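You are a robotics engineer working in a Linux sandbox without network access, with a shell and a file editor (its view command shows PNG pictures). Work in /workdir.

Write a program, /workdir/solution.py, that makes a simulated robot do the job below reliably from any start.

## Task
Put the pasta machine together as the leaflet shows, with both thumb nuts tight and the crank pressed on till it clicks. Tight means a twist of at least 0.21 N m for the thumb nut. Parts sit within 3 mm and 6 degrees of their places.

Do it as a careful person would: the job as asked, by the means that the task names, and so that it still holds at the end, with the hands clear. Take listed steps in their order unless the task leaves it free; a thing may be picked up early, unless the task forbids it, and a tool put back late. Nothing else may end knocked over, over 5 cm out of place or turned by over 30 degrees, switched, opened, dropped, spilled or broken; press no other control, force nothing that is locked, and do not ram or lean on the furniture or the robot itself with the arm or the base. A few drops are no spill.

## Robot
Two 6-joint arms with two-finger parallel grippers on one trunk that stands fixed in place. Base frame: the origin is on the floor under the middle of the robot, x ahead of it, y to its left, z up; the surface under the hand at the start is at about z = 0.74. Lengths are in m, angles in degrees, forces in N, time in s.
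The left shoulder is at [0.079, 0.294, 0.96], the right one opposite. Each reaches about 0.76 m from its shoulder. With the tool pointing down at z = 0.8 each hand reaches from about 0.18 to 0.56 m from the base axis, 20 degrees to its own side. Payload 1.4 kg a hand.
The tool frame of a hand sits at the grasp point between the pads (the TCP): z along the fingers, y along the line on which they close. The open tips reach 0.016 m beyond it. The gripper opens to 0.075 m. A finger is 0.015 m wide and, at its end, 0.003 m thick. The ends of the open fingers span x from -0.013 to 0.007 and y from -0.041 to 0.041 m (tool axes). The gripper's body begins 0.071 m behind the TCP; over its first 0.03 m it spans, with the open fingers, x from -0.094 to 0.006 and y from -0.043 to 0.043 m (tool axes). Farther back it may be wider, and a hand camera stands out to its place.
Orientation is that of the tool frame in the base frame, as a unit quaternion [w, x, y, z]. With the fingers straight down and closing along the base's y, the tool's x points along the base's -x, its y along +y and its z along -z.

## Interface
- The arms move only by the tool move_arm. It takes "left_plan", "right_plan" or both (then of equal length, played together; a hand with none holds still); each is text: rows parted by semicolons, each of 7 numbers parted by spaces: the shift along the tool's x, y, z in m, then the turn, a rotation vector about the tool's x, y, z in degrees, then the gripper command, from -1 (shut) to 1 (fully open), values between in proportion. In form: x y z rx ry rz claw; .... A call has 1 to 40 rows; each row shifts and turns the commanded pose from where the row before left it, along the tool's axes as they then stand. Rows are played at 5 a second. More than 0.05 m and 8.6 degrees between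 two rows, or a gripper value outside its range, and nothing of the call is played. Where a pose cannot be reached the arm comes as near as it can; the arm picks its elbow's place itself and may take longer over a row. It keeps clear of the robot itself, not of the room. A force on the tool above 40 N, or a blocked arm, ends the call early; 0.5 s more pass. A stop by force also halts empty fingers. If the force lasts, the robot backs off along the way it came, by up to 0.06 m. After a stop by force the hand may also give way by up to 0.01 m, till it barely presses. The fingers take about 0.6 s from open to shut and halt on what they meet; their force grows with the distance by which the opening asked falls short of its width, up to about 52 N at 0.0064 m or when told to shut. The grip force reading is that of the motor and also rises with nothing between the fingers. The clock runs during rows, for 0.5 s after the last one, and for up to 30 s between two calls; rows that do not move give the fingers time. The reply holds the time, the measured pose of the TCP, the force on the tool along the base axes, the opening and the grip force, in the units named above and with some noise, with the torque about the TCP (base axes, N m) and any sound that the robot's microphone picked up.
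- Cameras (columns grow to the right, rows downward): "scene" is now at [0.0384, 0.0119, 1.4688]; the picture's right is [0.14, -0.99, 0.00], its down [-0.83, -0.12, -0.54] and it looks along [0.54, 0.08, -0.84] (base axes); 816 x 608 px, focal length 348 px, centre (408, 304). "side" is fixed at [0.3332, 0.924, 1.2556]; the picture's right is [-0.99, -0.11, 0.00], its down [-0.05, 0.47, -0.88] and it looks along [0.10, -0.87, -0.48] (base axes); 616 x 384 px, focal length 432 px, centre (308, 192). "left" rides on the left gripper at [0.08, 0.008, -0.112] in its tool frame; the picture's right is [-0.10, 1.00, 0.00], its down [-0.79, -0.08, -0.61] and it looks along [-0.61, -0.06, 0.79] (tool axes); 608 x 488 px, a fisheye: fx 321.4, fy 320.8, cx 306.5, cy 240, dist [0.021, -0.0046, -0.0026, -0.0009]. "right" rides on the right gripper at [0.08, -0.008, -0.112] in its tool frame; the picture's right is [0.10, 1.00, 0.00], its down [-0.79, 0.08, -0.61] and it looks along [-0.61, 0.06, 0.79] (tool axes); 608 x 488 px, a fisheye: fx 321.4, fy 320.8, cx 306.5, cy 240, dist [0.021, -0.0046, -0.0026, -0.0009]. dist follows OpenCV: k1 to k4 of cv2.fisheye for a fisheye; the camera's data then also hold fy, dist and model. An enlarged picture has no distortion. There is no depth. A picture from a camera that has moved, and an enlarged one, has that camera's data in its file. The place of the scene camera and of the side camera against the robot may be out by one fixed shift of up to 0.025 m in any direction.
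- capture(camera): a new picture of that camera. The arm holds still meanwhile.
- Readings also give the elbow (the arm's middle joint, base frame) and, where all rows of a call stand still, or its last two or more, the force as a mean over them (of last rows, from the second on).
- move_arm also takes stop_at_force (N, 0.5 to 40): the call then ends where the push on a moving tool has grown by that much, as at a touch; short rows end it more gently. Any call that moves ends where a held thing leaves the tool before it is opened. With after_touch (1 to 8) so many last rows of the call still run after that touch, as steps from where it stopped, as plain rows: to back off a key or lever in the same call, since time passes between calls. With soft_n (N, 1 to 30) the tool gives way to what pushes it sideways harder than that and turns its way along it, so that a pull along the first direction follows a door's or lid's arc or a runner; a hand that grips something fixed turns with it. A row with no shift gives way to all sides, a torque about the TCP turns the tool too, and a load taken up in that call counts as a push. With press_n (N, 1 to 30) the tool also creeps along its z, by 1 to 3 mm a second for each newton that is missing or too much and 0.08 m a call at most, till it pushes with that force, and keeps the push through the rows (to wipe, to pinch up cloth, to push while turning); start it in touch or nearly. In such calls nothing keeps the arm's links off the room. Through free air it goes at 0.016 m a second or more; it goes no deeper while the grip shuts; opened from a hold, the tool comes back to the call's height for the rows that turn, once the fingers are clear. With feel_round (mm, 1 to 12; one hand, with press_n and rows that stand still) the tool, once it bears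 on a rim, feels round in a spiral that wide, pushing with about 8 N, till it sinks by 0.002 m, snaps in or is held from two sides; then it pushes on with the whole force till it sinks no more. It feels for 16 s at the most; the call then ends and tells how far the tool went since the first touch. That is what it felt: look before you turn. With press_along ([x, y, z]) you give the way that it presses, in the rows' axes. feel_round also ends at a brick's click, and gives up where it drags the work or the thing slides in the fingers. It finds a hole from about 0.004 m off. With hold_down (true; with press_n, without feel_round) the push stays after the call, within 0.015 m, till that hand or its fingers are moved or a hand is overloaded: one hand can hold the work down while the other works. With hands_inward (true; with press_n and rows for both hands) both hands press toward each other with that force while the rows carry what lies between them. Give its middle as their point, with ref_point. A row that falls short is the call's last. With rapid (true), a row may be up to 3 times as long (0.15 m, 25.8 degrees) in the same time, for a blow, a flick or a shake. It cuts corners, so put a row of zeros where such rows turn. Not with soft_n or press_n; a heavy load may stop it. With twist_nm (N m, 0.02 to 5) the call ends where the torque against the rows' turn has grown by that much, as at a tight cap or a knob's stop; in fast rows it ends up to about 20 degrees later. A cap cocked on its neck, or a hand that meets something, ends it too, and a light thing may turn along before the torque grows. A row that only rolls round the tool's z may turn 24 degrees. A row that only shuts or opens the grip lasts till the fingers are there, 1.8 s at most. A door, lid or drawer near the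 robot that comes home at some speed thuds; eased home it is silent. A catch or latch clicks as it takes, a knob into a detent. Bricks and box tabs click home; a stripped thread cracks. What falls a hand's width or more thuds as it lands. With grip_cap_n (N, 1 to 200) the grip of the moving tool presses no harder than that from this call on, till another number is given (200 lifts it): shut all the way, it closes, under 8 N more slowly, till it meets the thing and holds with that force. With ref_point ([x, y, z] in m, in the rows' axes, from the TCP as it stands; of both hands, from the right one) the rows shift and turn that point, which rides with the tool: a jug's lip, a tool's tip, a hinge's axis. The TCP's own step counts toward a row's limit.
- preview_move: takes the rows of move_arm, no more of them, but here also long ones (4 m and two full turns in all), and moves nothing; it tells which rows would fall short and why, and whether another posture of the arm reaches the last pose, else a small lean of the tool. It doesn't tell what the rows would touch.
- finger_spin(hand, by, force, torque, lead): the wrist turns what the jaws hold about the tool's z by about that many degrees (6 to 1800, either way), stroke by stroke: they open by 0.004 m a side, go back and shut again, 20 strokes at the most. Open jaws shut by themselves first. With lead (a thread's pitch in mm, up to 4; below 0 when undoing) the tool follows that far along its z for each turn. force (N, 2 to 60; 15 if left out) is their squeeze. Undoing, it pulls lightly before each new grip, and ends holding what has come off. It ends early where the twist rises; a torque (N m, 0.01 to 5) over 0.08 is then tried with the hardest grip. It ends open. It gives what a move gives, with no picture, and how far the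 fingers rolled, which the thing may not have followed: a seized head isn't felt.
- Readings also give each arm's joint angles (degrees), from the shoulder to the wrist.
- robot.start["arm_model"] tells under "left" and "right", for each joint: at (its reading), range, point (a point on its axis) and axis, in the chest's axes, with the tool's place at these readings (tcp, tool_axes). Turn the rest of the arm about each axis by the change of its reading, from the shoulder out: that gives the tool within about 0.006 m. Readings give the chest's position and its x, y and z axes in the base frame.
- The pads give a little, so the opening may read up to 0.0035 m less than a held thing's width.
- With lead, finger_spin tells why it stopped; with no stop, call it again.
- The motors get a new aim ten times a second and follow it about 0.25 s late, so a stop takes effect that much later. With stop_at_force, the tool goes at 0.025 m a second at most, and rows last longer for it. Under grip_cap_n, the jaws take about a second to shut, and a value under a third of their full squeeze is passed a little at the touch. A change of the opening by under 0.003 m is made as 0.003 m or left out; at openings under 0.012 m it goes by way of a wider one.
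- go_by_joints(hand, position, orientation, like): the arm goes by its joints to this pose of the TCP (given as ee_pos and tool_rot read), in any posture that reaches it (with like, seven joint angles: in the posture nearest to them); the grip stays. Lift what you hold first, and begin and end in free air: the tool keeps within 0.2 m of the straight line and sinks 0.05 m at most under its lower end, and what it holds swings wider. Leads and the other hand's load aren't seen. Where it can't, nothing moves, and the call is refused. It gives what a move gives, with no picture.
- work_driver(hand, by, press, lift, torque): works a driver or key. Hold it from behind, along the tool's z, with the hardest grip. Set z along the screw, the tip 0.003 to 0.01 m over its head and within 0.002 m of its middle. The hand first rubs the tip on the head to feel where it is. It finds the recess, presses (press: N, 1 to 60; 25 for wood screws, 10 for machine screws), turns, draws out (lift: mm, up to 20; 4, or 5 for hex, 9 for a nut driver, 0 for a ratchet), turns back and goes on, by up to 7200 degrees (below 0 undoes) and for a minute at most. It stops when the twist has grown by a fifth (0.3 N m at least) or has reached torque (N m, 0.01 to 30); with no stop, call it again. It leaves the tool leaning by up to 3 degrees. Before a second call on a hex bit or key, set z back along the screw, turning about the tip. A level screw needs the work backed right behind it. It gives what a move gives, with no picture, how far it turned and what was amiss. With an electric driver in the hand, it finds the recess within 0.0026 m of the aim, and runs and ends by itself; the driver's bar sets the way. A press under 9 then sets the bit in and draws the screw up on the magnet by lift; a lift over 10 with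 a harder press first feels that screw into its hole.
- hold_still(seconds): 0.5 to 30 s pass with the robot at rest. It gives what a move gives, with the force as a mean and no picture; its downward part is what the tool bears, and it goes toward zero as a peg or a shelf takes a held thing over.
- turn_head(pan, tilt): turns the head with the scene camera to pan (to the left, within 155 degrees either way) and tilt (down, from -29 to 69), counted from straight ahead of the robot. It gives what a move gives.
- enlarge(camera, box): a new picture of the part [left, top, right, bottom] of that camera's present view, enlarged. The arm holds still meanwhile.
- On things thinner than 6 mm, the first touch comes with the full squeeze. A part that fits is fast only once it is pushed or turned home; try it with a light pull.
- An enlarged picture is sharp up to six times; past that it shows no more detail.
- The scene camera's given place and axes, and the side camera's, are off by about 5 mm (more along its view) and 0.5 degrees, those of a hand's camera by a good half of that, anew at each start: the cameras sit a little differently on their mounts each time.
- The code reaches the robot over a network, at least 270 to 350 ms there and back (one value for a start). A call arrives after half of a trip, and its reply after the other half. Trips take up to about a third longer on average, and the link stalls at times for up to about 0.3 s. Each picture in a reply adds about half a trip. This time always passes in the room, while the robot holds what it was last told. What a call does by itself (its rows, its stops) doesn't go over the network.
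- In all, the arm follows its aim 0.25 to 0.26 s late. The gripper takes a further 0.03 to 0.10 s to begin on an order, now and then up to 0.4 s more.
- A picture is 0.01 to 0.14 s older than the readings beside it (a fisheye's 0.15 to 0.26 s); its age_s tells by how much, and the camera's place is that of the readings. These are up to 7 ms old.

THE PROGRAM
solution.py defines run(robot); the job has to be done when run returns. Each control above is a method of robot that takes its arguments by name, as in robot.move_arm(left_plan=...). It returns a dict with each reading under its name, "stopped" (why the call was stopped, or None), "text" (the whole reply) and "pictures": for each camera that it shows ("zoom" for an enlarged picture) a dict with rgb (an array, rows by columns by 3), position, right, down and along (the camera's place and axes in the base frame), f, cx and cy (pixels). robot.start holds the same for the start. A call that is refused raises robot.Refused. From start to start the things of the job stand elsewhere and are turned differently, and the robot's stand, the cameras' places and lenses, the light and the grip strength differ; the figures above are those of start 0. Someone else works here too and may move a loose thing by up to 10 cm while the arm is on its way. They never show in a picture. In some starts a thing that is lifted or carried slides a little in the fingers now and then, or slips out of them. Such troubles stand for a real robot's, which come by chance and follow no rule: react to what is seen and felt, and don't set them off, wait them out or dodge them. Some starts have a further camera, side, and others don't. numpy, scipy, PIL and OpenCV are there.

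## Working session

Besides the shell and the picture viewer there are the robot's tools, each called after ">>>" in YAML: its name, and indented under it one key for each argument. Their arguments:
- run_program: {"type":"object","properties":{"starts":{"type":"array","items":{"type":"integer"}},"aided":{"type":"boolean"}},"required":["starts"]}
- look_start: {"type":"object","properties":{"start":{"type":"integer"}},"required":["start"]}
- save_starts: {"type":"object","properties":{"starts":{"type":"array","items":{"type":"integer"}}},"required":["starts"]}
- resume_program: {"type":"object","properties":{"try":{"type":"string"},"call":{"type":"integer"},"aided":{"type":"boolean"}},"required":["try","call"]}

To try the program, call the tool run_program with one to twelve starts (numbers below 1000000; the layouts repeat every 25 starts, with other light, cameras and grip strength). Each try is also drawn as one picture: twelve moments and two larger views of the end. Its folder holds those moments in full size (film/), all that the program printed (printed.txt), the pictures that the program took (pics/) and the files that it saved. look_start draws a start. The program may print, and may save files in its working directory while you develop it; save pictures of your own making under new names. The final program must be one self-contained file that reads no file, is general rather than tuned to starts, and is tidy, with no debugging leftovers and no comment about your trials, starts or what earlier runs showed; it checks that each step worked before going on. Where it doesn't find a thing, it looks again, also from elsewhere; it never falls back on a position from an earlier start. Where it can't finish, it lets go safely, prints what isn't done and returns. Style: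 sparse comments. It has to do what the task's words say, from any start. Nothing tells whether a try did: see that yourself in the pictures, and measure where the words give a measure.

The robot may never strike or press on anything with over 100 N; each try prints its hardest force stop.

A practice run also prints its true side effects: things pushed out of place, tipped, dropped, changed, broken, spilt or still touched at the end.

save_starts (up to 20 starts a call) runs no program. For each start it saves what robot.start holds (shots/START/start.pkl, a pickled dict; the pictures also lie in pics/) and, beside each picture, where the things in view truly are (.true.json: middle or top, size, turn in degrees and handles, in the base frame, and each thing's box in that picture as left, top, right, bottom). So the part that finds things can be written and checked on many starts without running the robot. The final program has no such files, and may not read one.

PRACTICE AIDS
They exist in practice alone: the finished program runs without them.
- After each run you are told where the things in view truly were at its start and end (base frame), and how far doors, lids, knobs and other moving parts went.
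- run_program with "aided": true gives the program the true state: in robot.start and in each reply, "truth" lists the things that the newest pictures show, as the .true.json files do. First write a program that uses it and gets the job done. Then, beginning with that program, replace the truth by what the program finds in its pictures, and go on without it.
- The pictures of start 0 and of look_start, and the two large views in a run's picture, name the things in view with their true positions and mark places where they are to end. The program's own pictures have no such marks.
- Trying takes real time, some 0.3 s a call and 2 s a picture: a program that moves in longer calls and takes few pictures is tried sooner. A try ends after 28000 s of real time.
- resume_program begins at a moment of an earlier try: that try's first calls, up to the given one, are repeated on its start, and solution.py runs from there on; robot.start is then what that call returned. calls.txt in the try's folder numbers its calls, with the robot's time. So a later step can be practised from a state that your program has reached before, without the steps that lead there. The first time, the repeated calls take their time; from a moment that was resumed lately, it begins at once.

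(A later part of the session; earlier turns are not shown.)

```bash
cd /workdir; cat src/20_vision.py; sed -n '/^class Shape/,$p' src/10_shape.py
```

```text
# ---------------------------------------------------------------- pictures

COLOURED, SHINY = (RED, BRASS, BLACK, STEEL), (BRASS, BLACK, STEEL)


def likeness(colours, material, glare=False):
    """How well colours, taken relative to that of the mats, suit a material."""
    red, green, blue = np.moveaxis(np.log(colours + 0.05), -1, 0)
    pink, warm = red + blue - 2 * green, red - blue
    if material == RED:
        return ramp(pink, 0.3, 0.6) * ramp(warm, 0.1, 0.4)
    if material == BRASS:
        return ramp(-pink, 0.05, 0.3) * ramp(warm, 0.15, 0.4)
    if material == BLACK:
        return ramp(-green, 0.4, 0.9) * ramp(-warm, -0.6, -0.3)
    if material == WOOD:
        return ramp(green + glare * warm, 0.15, 0.45) * ramp(warm, 0.15, 0.35) * ramp(-np.abs(pink + 0.08), -0.3, -0.15)
    if material == CREAM:
        tint = ramp(warm + 0.07 * ramp(green, 0.3, 0.5), -0.02, 0.08) * ramp(-warm, -0.46, -0.36)
        return tint * ramp(-np.abs(pink - 0.01), -0.16, -0.08) * ramp(green, -0.5, 0.7)
    if material == MAT:
        return ramp(green - red, -0.16, -0.06) * ramp(-np.abs(blue - green), -0.25, -0.12) * ramp(-np.abs(green), -0.8, -0.4)
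    if material == WHITE:
        return ramp(green, 0.15, 0.45) * ramp(-np.abs(warm - 0.1), -0.45, -0.25)
    if material == CLOTH:
        return ramp(-warm, 0.3, 0.5)
    return ramp(pink + 0.05 * ramp(green, 0.3, 0.6), 0.02, 0.1) * ramp(-pink, -0.42, -0.34) * ramp(-np.abs(warm - 0.03), -0.35, -0.2)


class View:
    """One picture with its lens; pose has the columns right, down, along and position."""

    def __init__(self, picture, white=np.ones(3), glare=False):
        self.image = cv2.GaussianBlur(picture["rgb"].astype(np.float32), (0, 0), 0.7)
        self.focal = np.array([picture["f"], picture.get("fy", picture["f"])])
        self.centre = np.array([picture["cx"], picture["cy"]]) - 0.5
        self.dist = picture["dist"] if picture.get("model") == "fisheye" else None
        u, _, vt = np.linalg.svd(np.c_[picture["right"], picture["down"], picture["along"]])
        self.pose = pose(u @ vt, picture["position"])
        self.white, self.glare = np.float32(white), glare
        self.noise = 1.5 + 1.5 * float(np.median(np.abs(np.diff(self.image[::4], axis=1)).sum(2)))
        self.cache = {}

    def placed(self, M):
        view = copy.copy(self)
        view.pose = M
        return view

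    def halved(self, times):
        if times <= 0:
            return self
        if "half" not in self.cache:
            view = self.cache["half"] = copy.copy(self)
            view.image, view.focal, view.centre = cv2.pyrDown(self.image), self.focal / 2, self.centre / 2
            view.cache = {}
        return self.cache["half"].placed(self.pose).halved(times - 1)

    def cropped(self, pixel, half):
        view = copy.copy(self)
        left, top = np.clip(pixel - half, 0, np.array(self.image.shape[1::-1]) - 32).astype(int)
        right, bottom = np.maximum(pixel + half, 32).astype(int)
        view.image = self.image[top:bottom, left:right].copy()
        view.centre, view.cache = self.centre - (left, top), {}
        return view

    def scale(self, point):
        return self.focal[0] / max(norm(point - self.pose[:3, 3]), 0.08)

    def bend(self, t):
        return t * np.polyval([*self.dist[::-1], 1], t * t)

    def project(self, points):
        if self.dist is None:
            return points[:, :2] / np.maximum(points[:, 2:], 1e-4) * self.focal + self.centre
        r = np.hypot(points[:, 0], points[:, 1]) + 1e-12
        t = np.minimum(np.arctan2(r, points[:, 2]), 1.4)
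        return points[:, :2] * (self.bend(t) / r)[:, None] * self.focal + self.centre

    def pixels(self, points):
        return self.project((np.atleast_2d(points) - self.pose[:3, 3]) @ self.pose[:3, :3])

    def rays(self, pixels):
        p = (np.atleast_2d(pixels) - self.centre) / self.focal
        if self.dist is None:
            return unit(np.c_[p, np.ones(len(p))]) @ self.pose[:3, :3].T
        grid = np.linspace(0, 1.4, 400)
        t = np.interp(np.hypot(p[:, 0], p[:, 1]), self.bend(grid), grid)
        return np.c_[unit(p) * np.sin(t)[:, None], np.cos(t)] @ self.pose[:3, :3].T

    def on_plane(self, pixels, z):
        rays = self.rays(pixels)
        return self.pose[:3, 3] + rays * ((z - self.pose[2, 3]) / np.minimum(rays[:, 2:], -0.01))

    def shows(self, pixels, margin=3):
        ok = np.all((pixels > margin) & (pixels < np.array(self.image.shape[1::-1]) - 1 - margin), axis=-1)
        return ok & (np.linalg.norm((pixels - self.centre) / self.focal, axis=-1) < (9 if self.dist is None else 1.03))

    def colours(self, pixels):
        maps = pixels.reshape(len(pixels), -1, 2).astype(np.float32)
        found = cv2.remap(self.image, maps, None, cv2.INTER_LINEAR, borderMode=cv2.BORDER_REPLICATE)
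        return found.reshape(*pixels.shape[:-1], 3)

    def like(self, material):
        if material not in self.cache:
            self.cache[material] = likeness(self.image / self.white, material, self.glare)
        return self.cache[material]

    def ridges(self):
        """How much of an edge there is near each pixel, for eight directions of its normal."""
        if "ridges" not in self.cache:
            gx, gy = (cv2.Sobel(self.image, cv2.CV_32F, a, 1 - a, scale=0.25) for a in (1, 0))
            xx, yy, xy = ((a * b).sum(2) for a, b in ((gx, gx), (gy, gy), (gx, gy)))
            layers = []
            for phi in np.arange(8) * np.pi / 4:
                lead = np.maximum((xx - yy) * np.float32(np.cos(phi)) + xy * np.float32(2 * np.sin(phi)), 0)
                layer = (lead / (xx + yy + 1e-3)) ** 2 * lead / (lead + np.float32((4 * self.noise) ** 2))
                layers.append((layer + cv2.dilate(layer, np.ones((3, 3), np.uint8))) / 2)
            self.cache["ridges"] = np.array(layers)
        return self.cache["ridges"]


def trace(bodies, eye, rays):
    """What rays meet first among bodies, each given as (shape, pose)."""
    depth, normal = np.full(len(rays), np.inf), np.zeros_like(rays)
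    material, owner = np.full(len(rays), OTHER), np.full(len(rays), -1)
    for index, (shape, M) in enumerate(bodies):
        t, n, m = shape.cast(apply(inv(M), eye), rays @ M[:3, :3])
        nearer = t < depth
        depth[nearer], normal[nearer], material[nearer], owner[nearer] = t[nearer], n[nearer], m[nearer], index
    return depth, normal, material, owner


Outline = namedtuple("Outline", "points pixels normals materials weights")


def outline(view, shape, M, others=(), step=5):
    """The visible edges of a shape at pose M, with the material on either side of each."""
    eye, scale = view.pose[:3, 3], view.scale(apply(M, shape.middle))
    points, tangents = shape.edges(apply(inv(M), eye), np.clip(step / scale, shape.size / 70, shape.size / 12))
    seen = apply(M, points)
    pixels = view.pixels(seen)
    along = view.pixels(apply(M, points + 1e-4 * tangents)) - pixels
    length = np.linalg.norm(along, axis=1) / (1e-4 * scale)
    keep = view.shows(pixels) & (length > 0.2)
    points, pixels, distance = points[keep], pixels[keep], np.linalg.norm(seen[keep] - eye, axis=1)
    normals = unit(along[keep] @ [[0, 1], [-1, 0]])
    reach = normals * ((0.6 * MM + shape.size / 300) * view.focal[0] / distance)[:, None]
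    found = trace([(shape, M), *others], eye, view.rays(np.vstack([pixels - reach, pixels + reach])))
    depth, normal, material, owner = (a.reshape(2, len(points), *a.shape[1:]) for a in found)
    behind = np.minimum(depth - distance, 1)
    own = (owner == 0) & (np.abs(behind) < 7 * MM)
    contrast = material[0] != material[1]
    crease = (np.abs((normal[0] * normal[1]).sum(1)) < 0.8) | (np.abs(behind[0] - behind[1]) > 7 * MM)
    weights = np.minimum(length[keep], 1) * np.where(contrast, 1, np.where(material[0] == BLACK, 0.15 + 0.25 * view.glare, 0.5))
    keep = own.any(0) & (own | (behind > -2 * MM)).all(0) & (contrast | crease)
    return Outline(points[keep], pixels[keep], normals[keep], material.T[keep], weights[keep])


# ---------------------------------------------------------------- fitting shapes to pictures

def peaks(profiles):
    a, b, c = profiles[:, :-2], profiles[:, 1:-1], profiles[:, 2:]
    peak = (b > a) & (b >= c)
    return peak, np.where(peak, 0.5 * (a - c) / np.minimum(a - 2 * b + c, -1e-6), 0)


def sides(line):
    """For each telling material, the outline points that border it, and on which side it lies."""
    for material in COLOURED:
        sign = np.diff((line.materials == material).astype(int), axis=1)[:, 0]
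        rows = np.flatnonzero(sign * (line.materials.min(1) == material))
        if len(rows):
            yield material, rows, sign[rows]


def edge_candidates(view, line, reach):
    """Offsets along each outline point's normal at which an edge lies, and how well each suits."""
    steps = np.arange(-reach - 3, reach + 4)
    pixels = line.pixels[:, None] + steps[None, :, None] * line.normals[:, None]
    aside = 1.5 * (line.normals @ [[0, -1], [1, 0]])[:, None]
    left, middle, right = (view.colours(pixels + k * aside) for k in (-1, 0, 1))
    colours = (left + middle + right) / 3
    slope = np.linalg.norm(colours[:, 3:-1] - colours[:, 1:-3], axis=2)
    across = np.linalg.norm(right - left, axis=2)[:, 3:-3] / 1.5
    peak, offsets = peaks(slope)
    power = slope[:, 1:-1] ** 2
    faintest = 3 * view.noise * np.clip(colours[:, 3:-3].mean(2) / 90, 0.45, 1)
    suits = peak * power / (power + faintest ** 2) * (power / (power + across ** 2 + 1e-6)) ** 2
    for material, rows, sign in sides(line):
        like = likeness(colours[rows] / view.white, material)
        rise = sign[:, None] * (like[:, 4:] + like[:, 3:-1] - like[:, 1:-3] - like[:, :-4]) / 2
        peak, finer = peaks(rise)
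        rise = rise[:, 1:-1]
        untinted = 0.7 if view.glare and material in SHINY else 0.35
        plain, tinted = suits[rows] * np.clip(untinted + 0.9 * rise, 0.1, 1), 0.7 * peak * np.maximum(rise, 0) ** 2
        tinted *= cv2.dilate(plain, np.ones((1, 5), np.uint8)) < 0.6
        suits[rows], offsets[rows] = np.maximum(plain, tinted), np.where(tinted > plain, finer, offsets[rows])
    return steps[3:-3] + offsets, suits


def nudged(M, middle, step):
    centre, R = apply(M, middle), expm(step[3:])
    return pose(R, centre + step[:3] - R @ centre) @ M


Fit = namedtuple("Fit", "pose support length all_round")


def fit(view, shape, M, spread, others=(), blur=2 * MM, finest=0.2 * MM, anchor=None):
    """Draws a shape onto the picture's edges; spread (3 x mm, 3 x degrees) says how far it may lie from anchor."""
    anchor = M if anchor is None else anchor
    prior = np.diag((np.array(spread) * ([MM] * 3 + [np.pi / 180] * 3)) ** -2.0)
    scale = view.scale(apply(M, shape.middle))
    finest = max(finest, shape.roughness, 0.9 / scale)
    stages = np.geomspace(max(blur, finest), finest, 2 + int(1.5 * np.log2(max(blur / finest, 1))))
    for width in stages:
        level = max(0, int(np.log2(width * scale / 1.2)))
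        small, sigma = view.halved(level), width * scale / 2 ** level
        line = outline(small, shape, M, others)
        if len(line.points) < 8:
            return Fit(M, 0.0, 0.0, 0.0)
        offsets, suits = edge_candidates(small, line, int(3 * sigma) + 2)
        J = np.stack([((small.pixels(apply(nudged(M, shape.middle, 1e-5 * e), line.points)) - line.pixels)
                       * line.normals).sum(1) / 1e-5 for e in np.eye(6)], 1)
        away = np.r_[apply(M, shape.middle) - apply(anchor, shape.middle), logm(M @ inv(anchor))]
        step = np.zeros(6)
        for _ in range(6):
            shares = suits * np.exp(-0.5 * ((offsets - (J @ step)[:, None]) / sigma) ** 2)
            total = shares.sum(1)
            weights = 0.3 * line.weights * total / (total + 0.15) / sigma ** 2
            information = J.T @ (J * weights[:, None])
            aims = (shares * offsets).sum(1) / (total + 1e-9)
            step = np.linalg.solve(information + prior, J.T @ (weights * aims) - prior @ away)
        M = nudged(M, shape.middle, step)
    evened = line.weights / ((line.normals @ line.normals.T) ** 8 @ line.weights)
    support, all_round = (float(np.average(shares.max(1), weights=weights)) for weights in (line.weights, evened))
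    return Fit(M, support, line.weights.sum(), all_round)


def slide(view, shape, M, reach, others=(), grain=None):
    """The best place for a shape within reach of M, by shifts in the picture alone, and its score."""
    centre = apply(M, shape.middle)
    small = view.halved(int(round(np.log2((grain or min(shape.size / 45, shape.girth / 12)) * view.scale(centre)))))
    line = outline(small, shape, M, others, step=2.5)
    if len(line.points) < 8:
        return M, 0.0
    n = int(reach * small.scale(centre)) + 1
    moves = np.mgrid[-n:n + 1, -n:n + 1].reshape(2, -1).T
    moves = moves[np.hypot(*moves.T) <= n]
    height, width = small.image.shape[:2]

    def under(layer, pixels, first=0):
        x, y = np.round(pixels).astype(np.int32).T
        index = (first * height + y) * width + x
        return layer.take(index[None] + (moves[:, 1] * width + moves[:, 0])[:, None], mode="clip")

    bins = np.round(np.arctan2(line.normals[:, 1], line.normals[:, 0]) * 8 / np.pi).astype(np.int32) % 8
    suits = under(small.ridges(), line.pixels, bins)
    for material, rows, sign in sides(line):
        inward = 1.4 * sign[:, None] * line.normals[rows]
        rise = np.subtract(*(under(small.like(material), line.pixels[rows] + k * inward) for k in (1, -1)))
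        suits[:, rows] = np.maximum(suits[:, rows] * np.clip(0.35 + 0.9 * rise, 0.1, 1), 0.8 * rise)
    scores = suits @ line.weights / line.weights.sum()
    ray = small.rays(small.pixels(centre) + moves[scores.argmax()])[0]
    eye = view.pose[:3, 3]
    return shift(eye + ray * norm(centre - eye) - centre) @ M, float(scores.max())


def refine(view, shape, M, spread, others=(), reach=8 * MM, blur=1.5 * MM, enough=0.0):
    """Fits a shape from where it is expected and from nearby; until the support is enough, from more starts."""
    random, scale = np.random.default_rng(1), np.array(spread) * ([MM] * 3 + [np.pi / 180] * 3)

    def worth(found):
        away = np.r_[apply(found.pose, shape.middle) - apply(M, shape.middle), logm(found.pose @ inv(M))]
        return (found.support - 0.2) * found.length / np.sqrt(usual) - 0.03 * min(norm(away / scale), 7) ** 2

    fits = [fit(view, shape, start, spread, others, blur, anchor=M) for start in (M, slide(view, shape, M, reach, others)[0])]
    usual = max(8, *(found.length for found in fits))
    best = max(fits, key=worth)
    for i in range(36):
        if best.support >= enough:
            break
        start = nudged((M, best.pose)[i % 2], shape.middle, scale * random.normal(size=6))
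        start = slide(view, shape, start, reach, others)[0]
        best = max(best, fit(view, shape, start, spread, others, 2 * blur, anchor=M), key=worth)
    return best
class Shape:
    def __init__(self, solids, roughness=0.0, berth=0.0):
        self.solids, self.roughness, self.berth = solids, roughness * MM, berth * MM
        self.lo, self.hi = np.min([s.lo for s in solids], 0), np.max([s.hi for s in solids], 0)
        self.bound = Box(*np.c_[self.lo, self.hi] / MM + [-0.5, 0.5], OTHER)
        self.corners = np.array(list(itertools.product(*zip(self.lo, self.hi))))
        self.middle, self.size = (self.lo + self.hi) / 2, norm(self.hi - self.lo)
        self.girth, self.skins = np.sort(self.hi - self.lo)[1], {}

    def cast(self, eye, rays):
        """Depth, normal and material where each ray first meets the shape."""
        depth, normal, material = np.full(len(rays), np.inf), np.zeros_like(rays), np.full(len(rays), OTHER)
        rays = np.where(np.abs(rays) < 1e-9, 1e-9, rays)
        inside = self.bound.distance(eye[None])[0] < 0
        index = np.flatnonzero(np.isfinite(self.bound.cast(eye, rays)[0]) | inside)
        rays = rays[index]
        for solid in self.solids if len(index) else ():
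            t, n = solid.cast(eye, rays)
            nearer = t < depth[index]
            hit = index[nearer]
            depth[hit], normal[hit], material[hit] = t[nearer], n[nearer], solid.material
        return depth, normal, material

    def distance(self, points):
        return np.min([s.distance(points) for s in self.solids if s.material != HOLE], 0)

    def edges(self, eye, spacing):
        points, tangents = zip(*(e for s in self.solids for e in s.edges(eye, spacing)))
        return np.vstack(points), np.vstack(tangents)

    def skin(self, spacing=4 * MM):
        if spacing not in self.skins:
            points = np.vstack([s.skin(spacing) for s in self.solids if s.material != HOLE])
            points = points[self.distance(points) > -0.3 * MM]
            self.skins[spacing] = points + self.berth * np.sign(points - self.middle)
        return self.skins[spacing]
```

```bash
cd /workdir; grep -v -E "peck|shove|SEE aim|SEE held|hover|home\?|shortfall" runs/043_start113/log.txt | awk '$1>=395' | cut -c1-150 | head -60; ls runs/043_start113/ck | sort -n | tail -4; cat src/35_hand.py
```

```text
410 SEE seated back crank side block 0.59 [0.95 -0.03 0.88] [-0.45 -0.91 0.44] 1.00
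410 MARK back crank side block t=805 real=1385 cpu=198
410 plan front gear side block [0.41 -0.38 0.76] 1.83 (1 141) False
410 way right 2 24.00 2 20.55 25.38 3.00 1
413 SEE spot block 0.73 0.72 [-5.12 -2.16 -3.90] 0.70
416 at grip [-0.63 0.67 -0.31] [-0.22 0.03 -0.13 -0.03 -0.17 -0.07]
417 gripped 18.50 19.00 [-0.60 1.10 0.56]
418 lifted 18.50 [-0.21 -0.07 -0.53 0.33 -0.22 -0.04] [3.80 0.00 -2.10]
419 MARK taken t=820 real=1402 cpu=199
419 way right 1 23.93 1 27.65 27.65 0.71 2
433 SEE seated front gear side block 0.58 [0.06 -1.76 2.56] [-0.54 0.01 -0.15] 0.79
433 AGAIN front gear side block
436 at grip [0.54 0.16 0.60] [-0.04 0.13 0.17 0.06 -0.30 0.06]
437 gripped 18.50 20.50 [0.20 0.71 0.21]
446 SEE seated front gear side block 0.61 [0.21 -1.63 2.91] [-0.39 0.07 -0.19] 0.79
446 MARK front gear side block t=863 real=1480 cpu=203
446 way right 1 29.50 1 30.00 30.00 5.50 1
448 SEE hunt block [0.47 -0.44 0.75] (0.21 0.20)
449 SEE spot block 0.29 0.42 [6.63 -5.77 0.02] 2.74
450 SEE spot block 0.39 0.47 [-20.60 4.97 -0.23] 1.84
450 way right 1 30.00 1 30.60 30.60 6.00 0
452 SEE spot block 0.14 0.19 [-11.90 3.36 -0.75] 7.39
452 way right 1 30.35 1 30.00 30.00 6.00 0
454 SEE spot block 0.24 0.33 [-7.52 0.85 0.06] 9.29
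454 way right 1 30.00 1 42.07 42.07 6.00 0
455 way left 1 42.07 1 30.00 30.00 5.00 0
457 SEE hunt block [0.23 -0.37 0.76] (0.77)
458 SEE spot block 0.69 0.69 [0.21 0.90 1.41] 0.71
458 plan back gear side block [0.18 -0.35 0.75] 20.68 (1 25) True
458 way left 1 30.00 1 42.07 42.07 5.00 0
459 way right 1 42.07 10 16.68 30.00 5.00 0
462 SEE spot block 0.51 0.68 [-10.75 2.85 2.32] 1.88
462 SETBACK the block lies otherwise than planned for
462 way right 9 24.19 1 42.07 42.07 2.04 0
472 SURVEY [339.85 4.51] -94.90 guar0.55 feed0.50 keep0.76 keep0.67 bloc0.51 cran0.29 nut0.71 nut0.60
472 SETBACK no room for the right arm
481 SURVEY [339.89 4.51] -94.89 guar0.55 feed0.50 keep0.76 keep0.66 bloc0.51 cran0.29 nut0.71 nut0.59
481 SETBACK no room for the right arm
490 SURVEY [339.91 4.51] -94.90 guar0.55 feed0.50 keep0.76 keep0.66 bloc0.51 cran0.29 nut0.70 nut0.60
490 SETBACK no room for the right arm
499 SURVEY [339.89 4.51] -94.89 guar0.55 feed0.50 keep0.76 keep0.66 bloc0.51 cran0.29 nut0.71 nut0.59
499 SETBACK no room for the right arm
508 SURVEY [339.90 4.51] -94.89 guar0.55 feed0.50 keep0.76 keep0.67 bloc0.51 cran0.29 nut0.71 nut0.59
508 SETBACK no room for the right arm
517 SURVEY [339.90 4.51] -94.90 guar0.55 feed0.50 keep0.76 keep0.67 bloc0.51 cran0.29 nut0.70 nut0.58
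517 SETBACK no room for the right arm
526 SURVEY [339.89 4.51] -94.89 guar0.55 feed0.50 keep0.76 keep0.67 bloc0.51 cran0.29 nut0.71 nut0.61
526 SETBACK no room for the right arm
535 SURVEY [339.89 4.51] -94.90 guar0.55 feed0.50 keep0.76 keep0.67 bloc0.51 cran0.29 nut0.70 nut0.59
535 way right 1 42.07 8 2.50 24.60 -0.86 1
543 raked None [-1.53 0.09 -2.28] [19.13 46.19 0.00] [33.19 49.40 -10.04] [-1.00 -1.80 2.80]
545 way right 11 27.43 1 30.00 30.00 5.52 0
547 SEE spot block 0.03256 0.14 [11.55 -2.93 -0.32] 4.60
547 SETBACK the block is not where it was seen
547 way right 1 30.00 1 42.07 42.07 6.00 0
557 SURVEY [339.91 4.51] -94.89 guar0.54 feed0.50 keep0.76 keep0.66 cran0.29 nut0.72 nut0.60
557 way right 1 42.07 1 30.81 30.81 6.00 0
559 SEE hunt block [0.47 -0.44 0.75] (0.33 0.20)
560 SEE spot block 0.29 0.38 [0.25 -0.07 -0.00] 0.51
561 SEE spot block 0.23 0.28 [0.01 0.38 -0.04] 2.13
419.pkl
425.pkl
446.pkl
635.pkl
# ---------------------------------------------------------------- the hand's shape

FINGER_SECTIONS = ((16, -7, 3), (-10, -29, 7), (-40, -58, 17), (-55, -94, 22), (-72, -94, 22))
PALM = [Box((-94, 7), (-43, 43), (-101, -69), HAND), Rod(2, (-44, 0), (-140, -101), 33, HAND),
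        Box((-85, -3), (-42, 42), (-205, -135), HAND)]
CAMERA = [Box((70, 110), (-24, 24), (-137, -96), HAND), Box((-15, 75), (-8, 8), (-130, -110), HAND)]
LINKS = [Shape([Rod(2, (0, 0), (-100, 25), 42, OTHER)]),
         Shape([Box((-25, 25), (-32, 32), (-20, 180), OTHER), Box((-32, 32), (-44, 44), (180, 295), OTHER)]),
         Shape([Box((-25, 90), (-44, 44), (0, 85), OTHER), Box((90, 275), (-32, 32), (35, 85), OTHER)]),
         Shape([Box((-25, 105), (-38, 38), (-30, 65), OTHER)])]
BULGES = ((2, (0.12, 0, 0.06), 0.04), (2, (0.19, 0, 0.06), 0.04), (2, (0.25, 0, 0.06), 0.04),
          (3, (0.02, 0, 0.017), 0.052), (3, (0.075, 0, 0.017), 0.052))
BALLS = (((-0.044, 0, -0.085), 0.06), ((-0.044, 0, -0.17), 0.06), ((0.09, 0, -0.116), 0.035))
FULL_GAP, TIP = 75 * MM, 16 * MM * Z


def finger(inner, side=1, extra=0):
    rings = [((back - extra, 6.5 + extra), sorted([side * (inner - extra / 2), side * (inner + thick + extra)]),
              z + extra * (z > 0)) for z, back, thick in FINGER_SECTIONS]
    return [Taper(a, b, HAND) for a, b in zip(rings, rings[1:])]


def hand_shape(opening):
    """The hand as it hides things from its camera, a little larger than life."""
    return Shape(PALM + [solid for side in SIDES for solid in finger(opening / MM / 2, side, 2)])


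class Field:
    """Distances from some solids, tabulated."""

    def __init__(self, solids, grain, reach):
        shape = Shape(solids)
        self.lo, self.grain = shape.lo - reach, grain
        grid = np.stack(np.meshgrid(*map(np.arange, self.lo, shape.hi + reach, [grain] * 3), indexing="ij"), -1)
        self.table = np.float32([shape.distance(layer.reshape(-1, 3)).reshape(layer.shape[:2]) for layer in grid])

    def __call__(self, *coordinates):
        index = [np.clip((c - lo) / self.grain + 0.5, 0, n - 1).astype(np.int32)
                 for c, lo, n in zip(coordinates, self.lo.tolist(), self.table.shape)]
        return self.table[tuple(index)]


FINGER_FIELD, BODY_FIELD = Field(finger(0), MM, 30 * MM), Field(PALM + CAMERA, 3 * MM, 40 * MM)


def in_tool(tools, points):
    tools, points = np.float32(tools), np.float32(points)
    return tools[:, :3, :3].transpose(0, 2, 1) @ (points.T[None] - tools[:, :3, 3:])


def clearance(tools, narrow, wide, points):
    """How near the points come to the hand at each tool pose, with its opening between narrow and wide."""
    room = np.full(len(tools), 0.03)
    narrow, wide = (np.broadcast_to(np.float32(v) / 2, len(tools))[:, None] for v in (narrow, wide))
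    for i in range(0, len(tools) if len(points) else 0, 40):
        part = slice(i, i + 40)
        x, y, z = in_tool(tools[part], points).transpose(1, 0, 2)
        out = np.abs(y) - np.clip(np.abs(y), narrow[part], wide[part])
        room[part] = np.minimum(FINGER_FIELD(x, out, z).min(1), BODY_FIELD(x, y, z).min(1) - 3 * MM)
    return room


def extremes(tools, wide):
    """The hand's outermost points at each tool pose; the first eight are the finger tips'."""
    tips = np.array([(x, s * y, z, s) for z, back, thick in (FINGER_SECTIONS[0], FINGER_SECTIONS[3])
                     for x in (back, 6.5) for y in (0, thick) for s in SIDES])
    rest = np.vstack([Shape([solid]).corners for solid in (PALM[0], PALM[2], CAMERA[0])])
    local = np.vstack([tips[:, :3] * MM, rest]) + np.multiply.outer(
        np.broadcast_to(wide, len(tools)) / 2, np.outer(np.r_[tips[:, 3], np.zeros(len(rest))], Y))
    return local @ tools[:, :3, :3].transpose(0, 2, 1) + tools[:, None, :3, 3]
```

```bash
cd /workdir; wc -l src/*.py; ls runs | tail -20
```

```text
   102 src/00_math.py
   196 src/10_shape.py
   117 src/15_parts.py
   286 src/20_vision.py
   193 src/25_search.py
    71 src/30_kin.py
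    70 src/35_hand.py
   222 src/40_arm.py
   237 src/50_scene.py
    92 src/60_grips.py
   284 src/65_plan.py
   130 src/67_stand.py
   228 src/70_moves.py
   289 src/75_hands.py
   353 src/80_fit.py
   157 src/90_job.py
  3027 total
040_start68
040_start71
040_start73
041_start78
041_start79
041_start82
041_start88
041_start91
041_start93
041_start94
041_start98
042_start94
043_start100
043_start101
043_start102
043_start106
043_start108
043_start109
043_start113
043_start119
```

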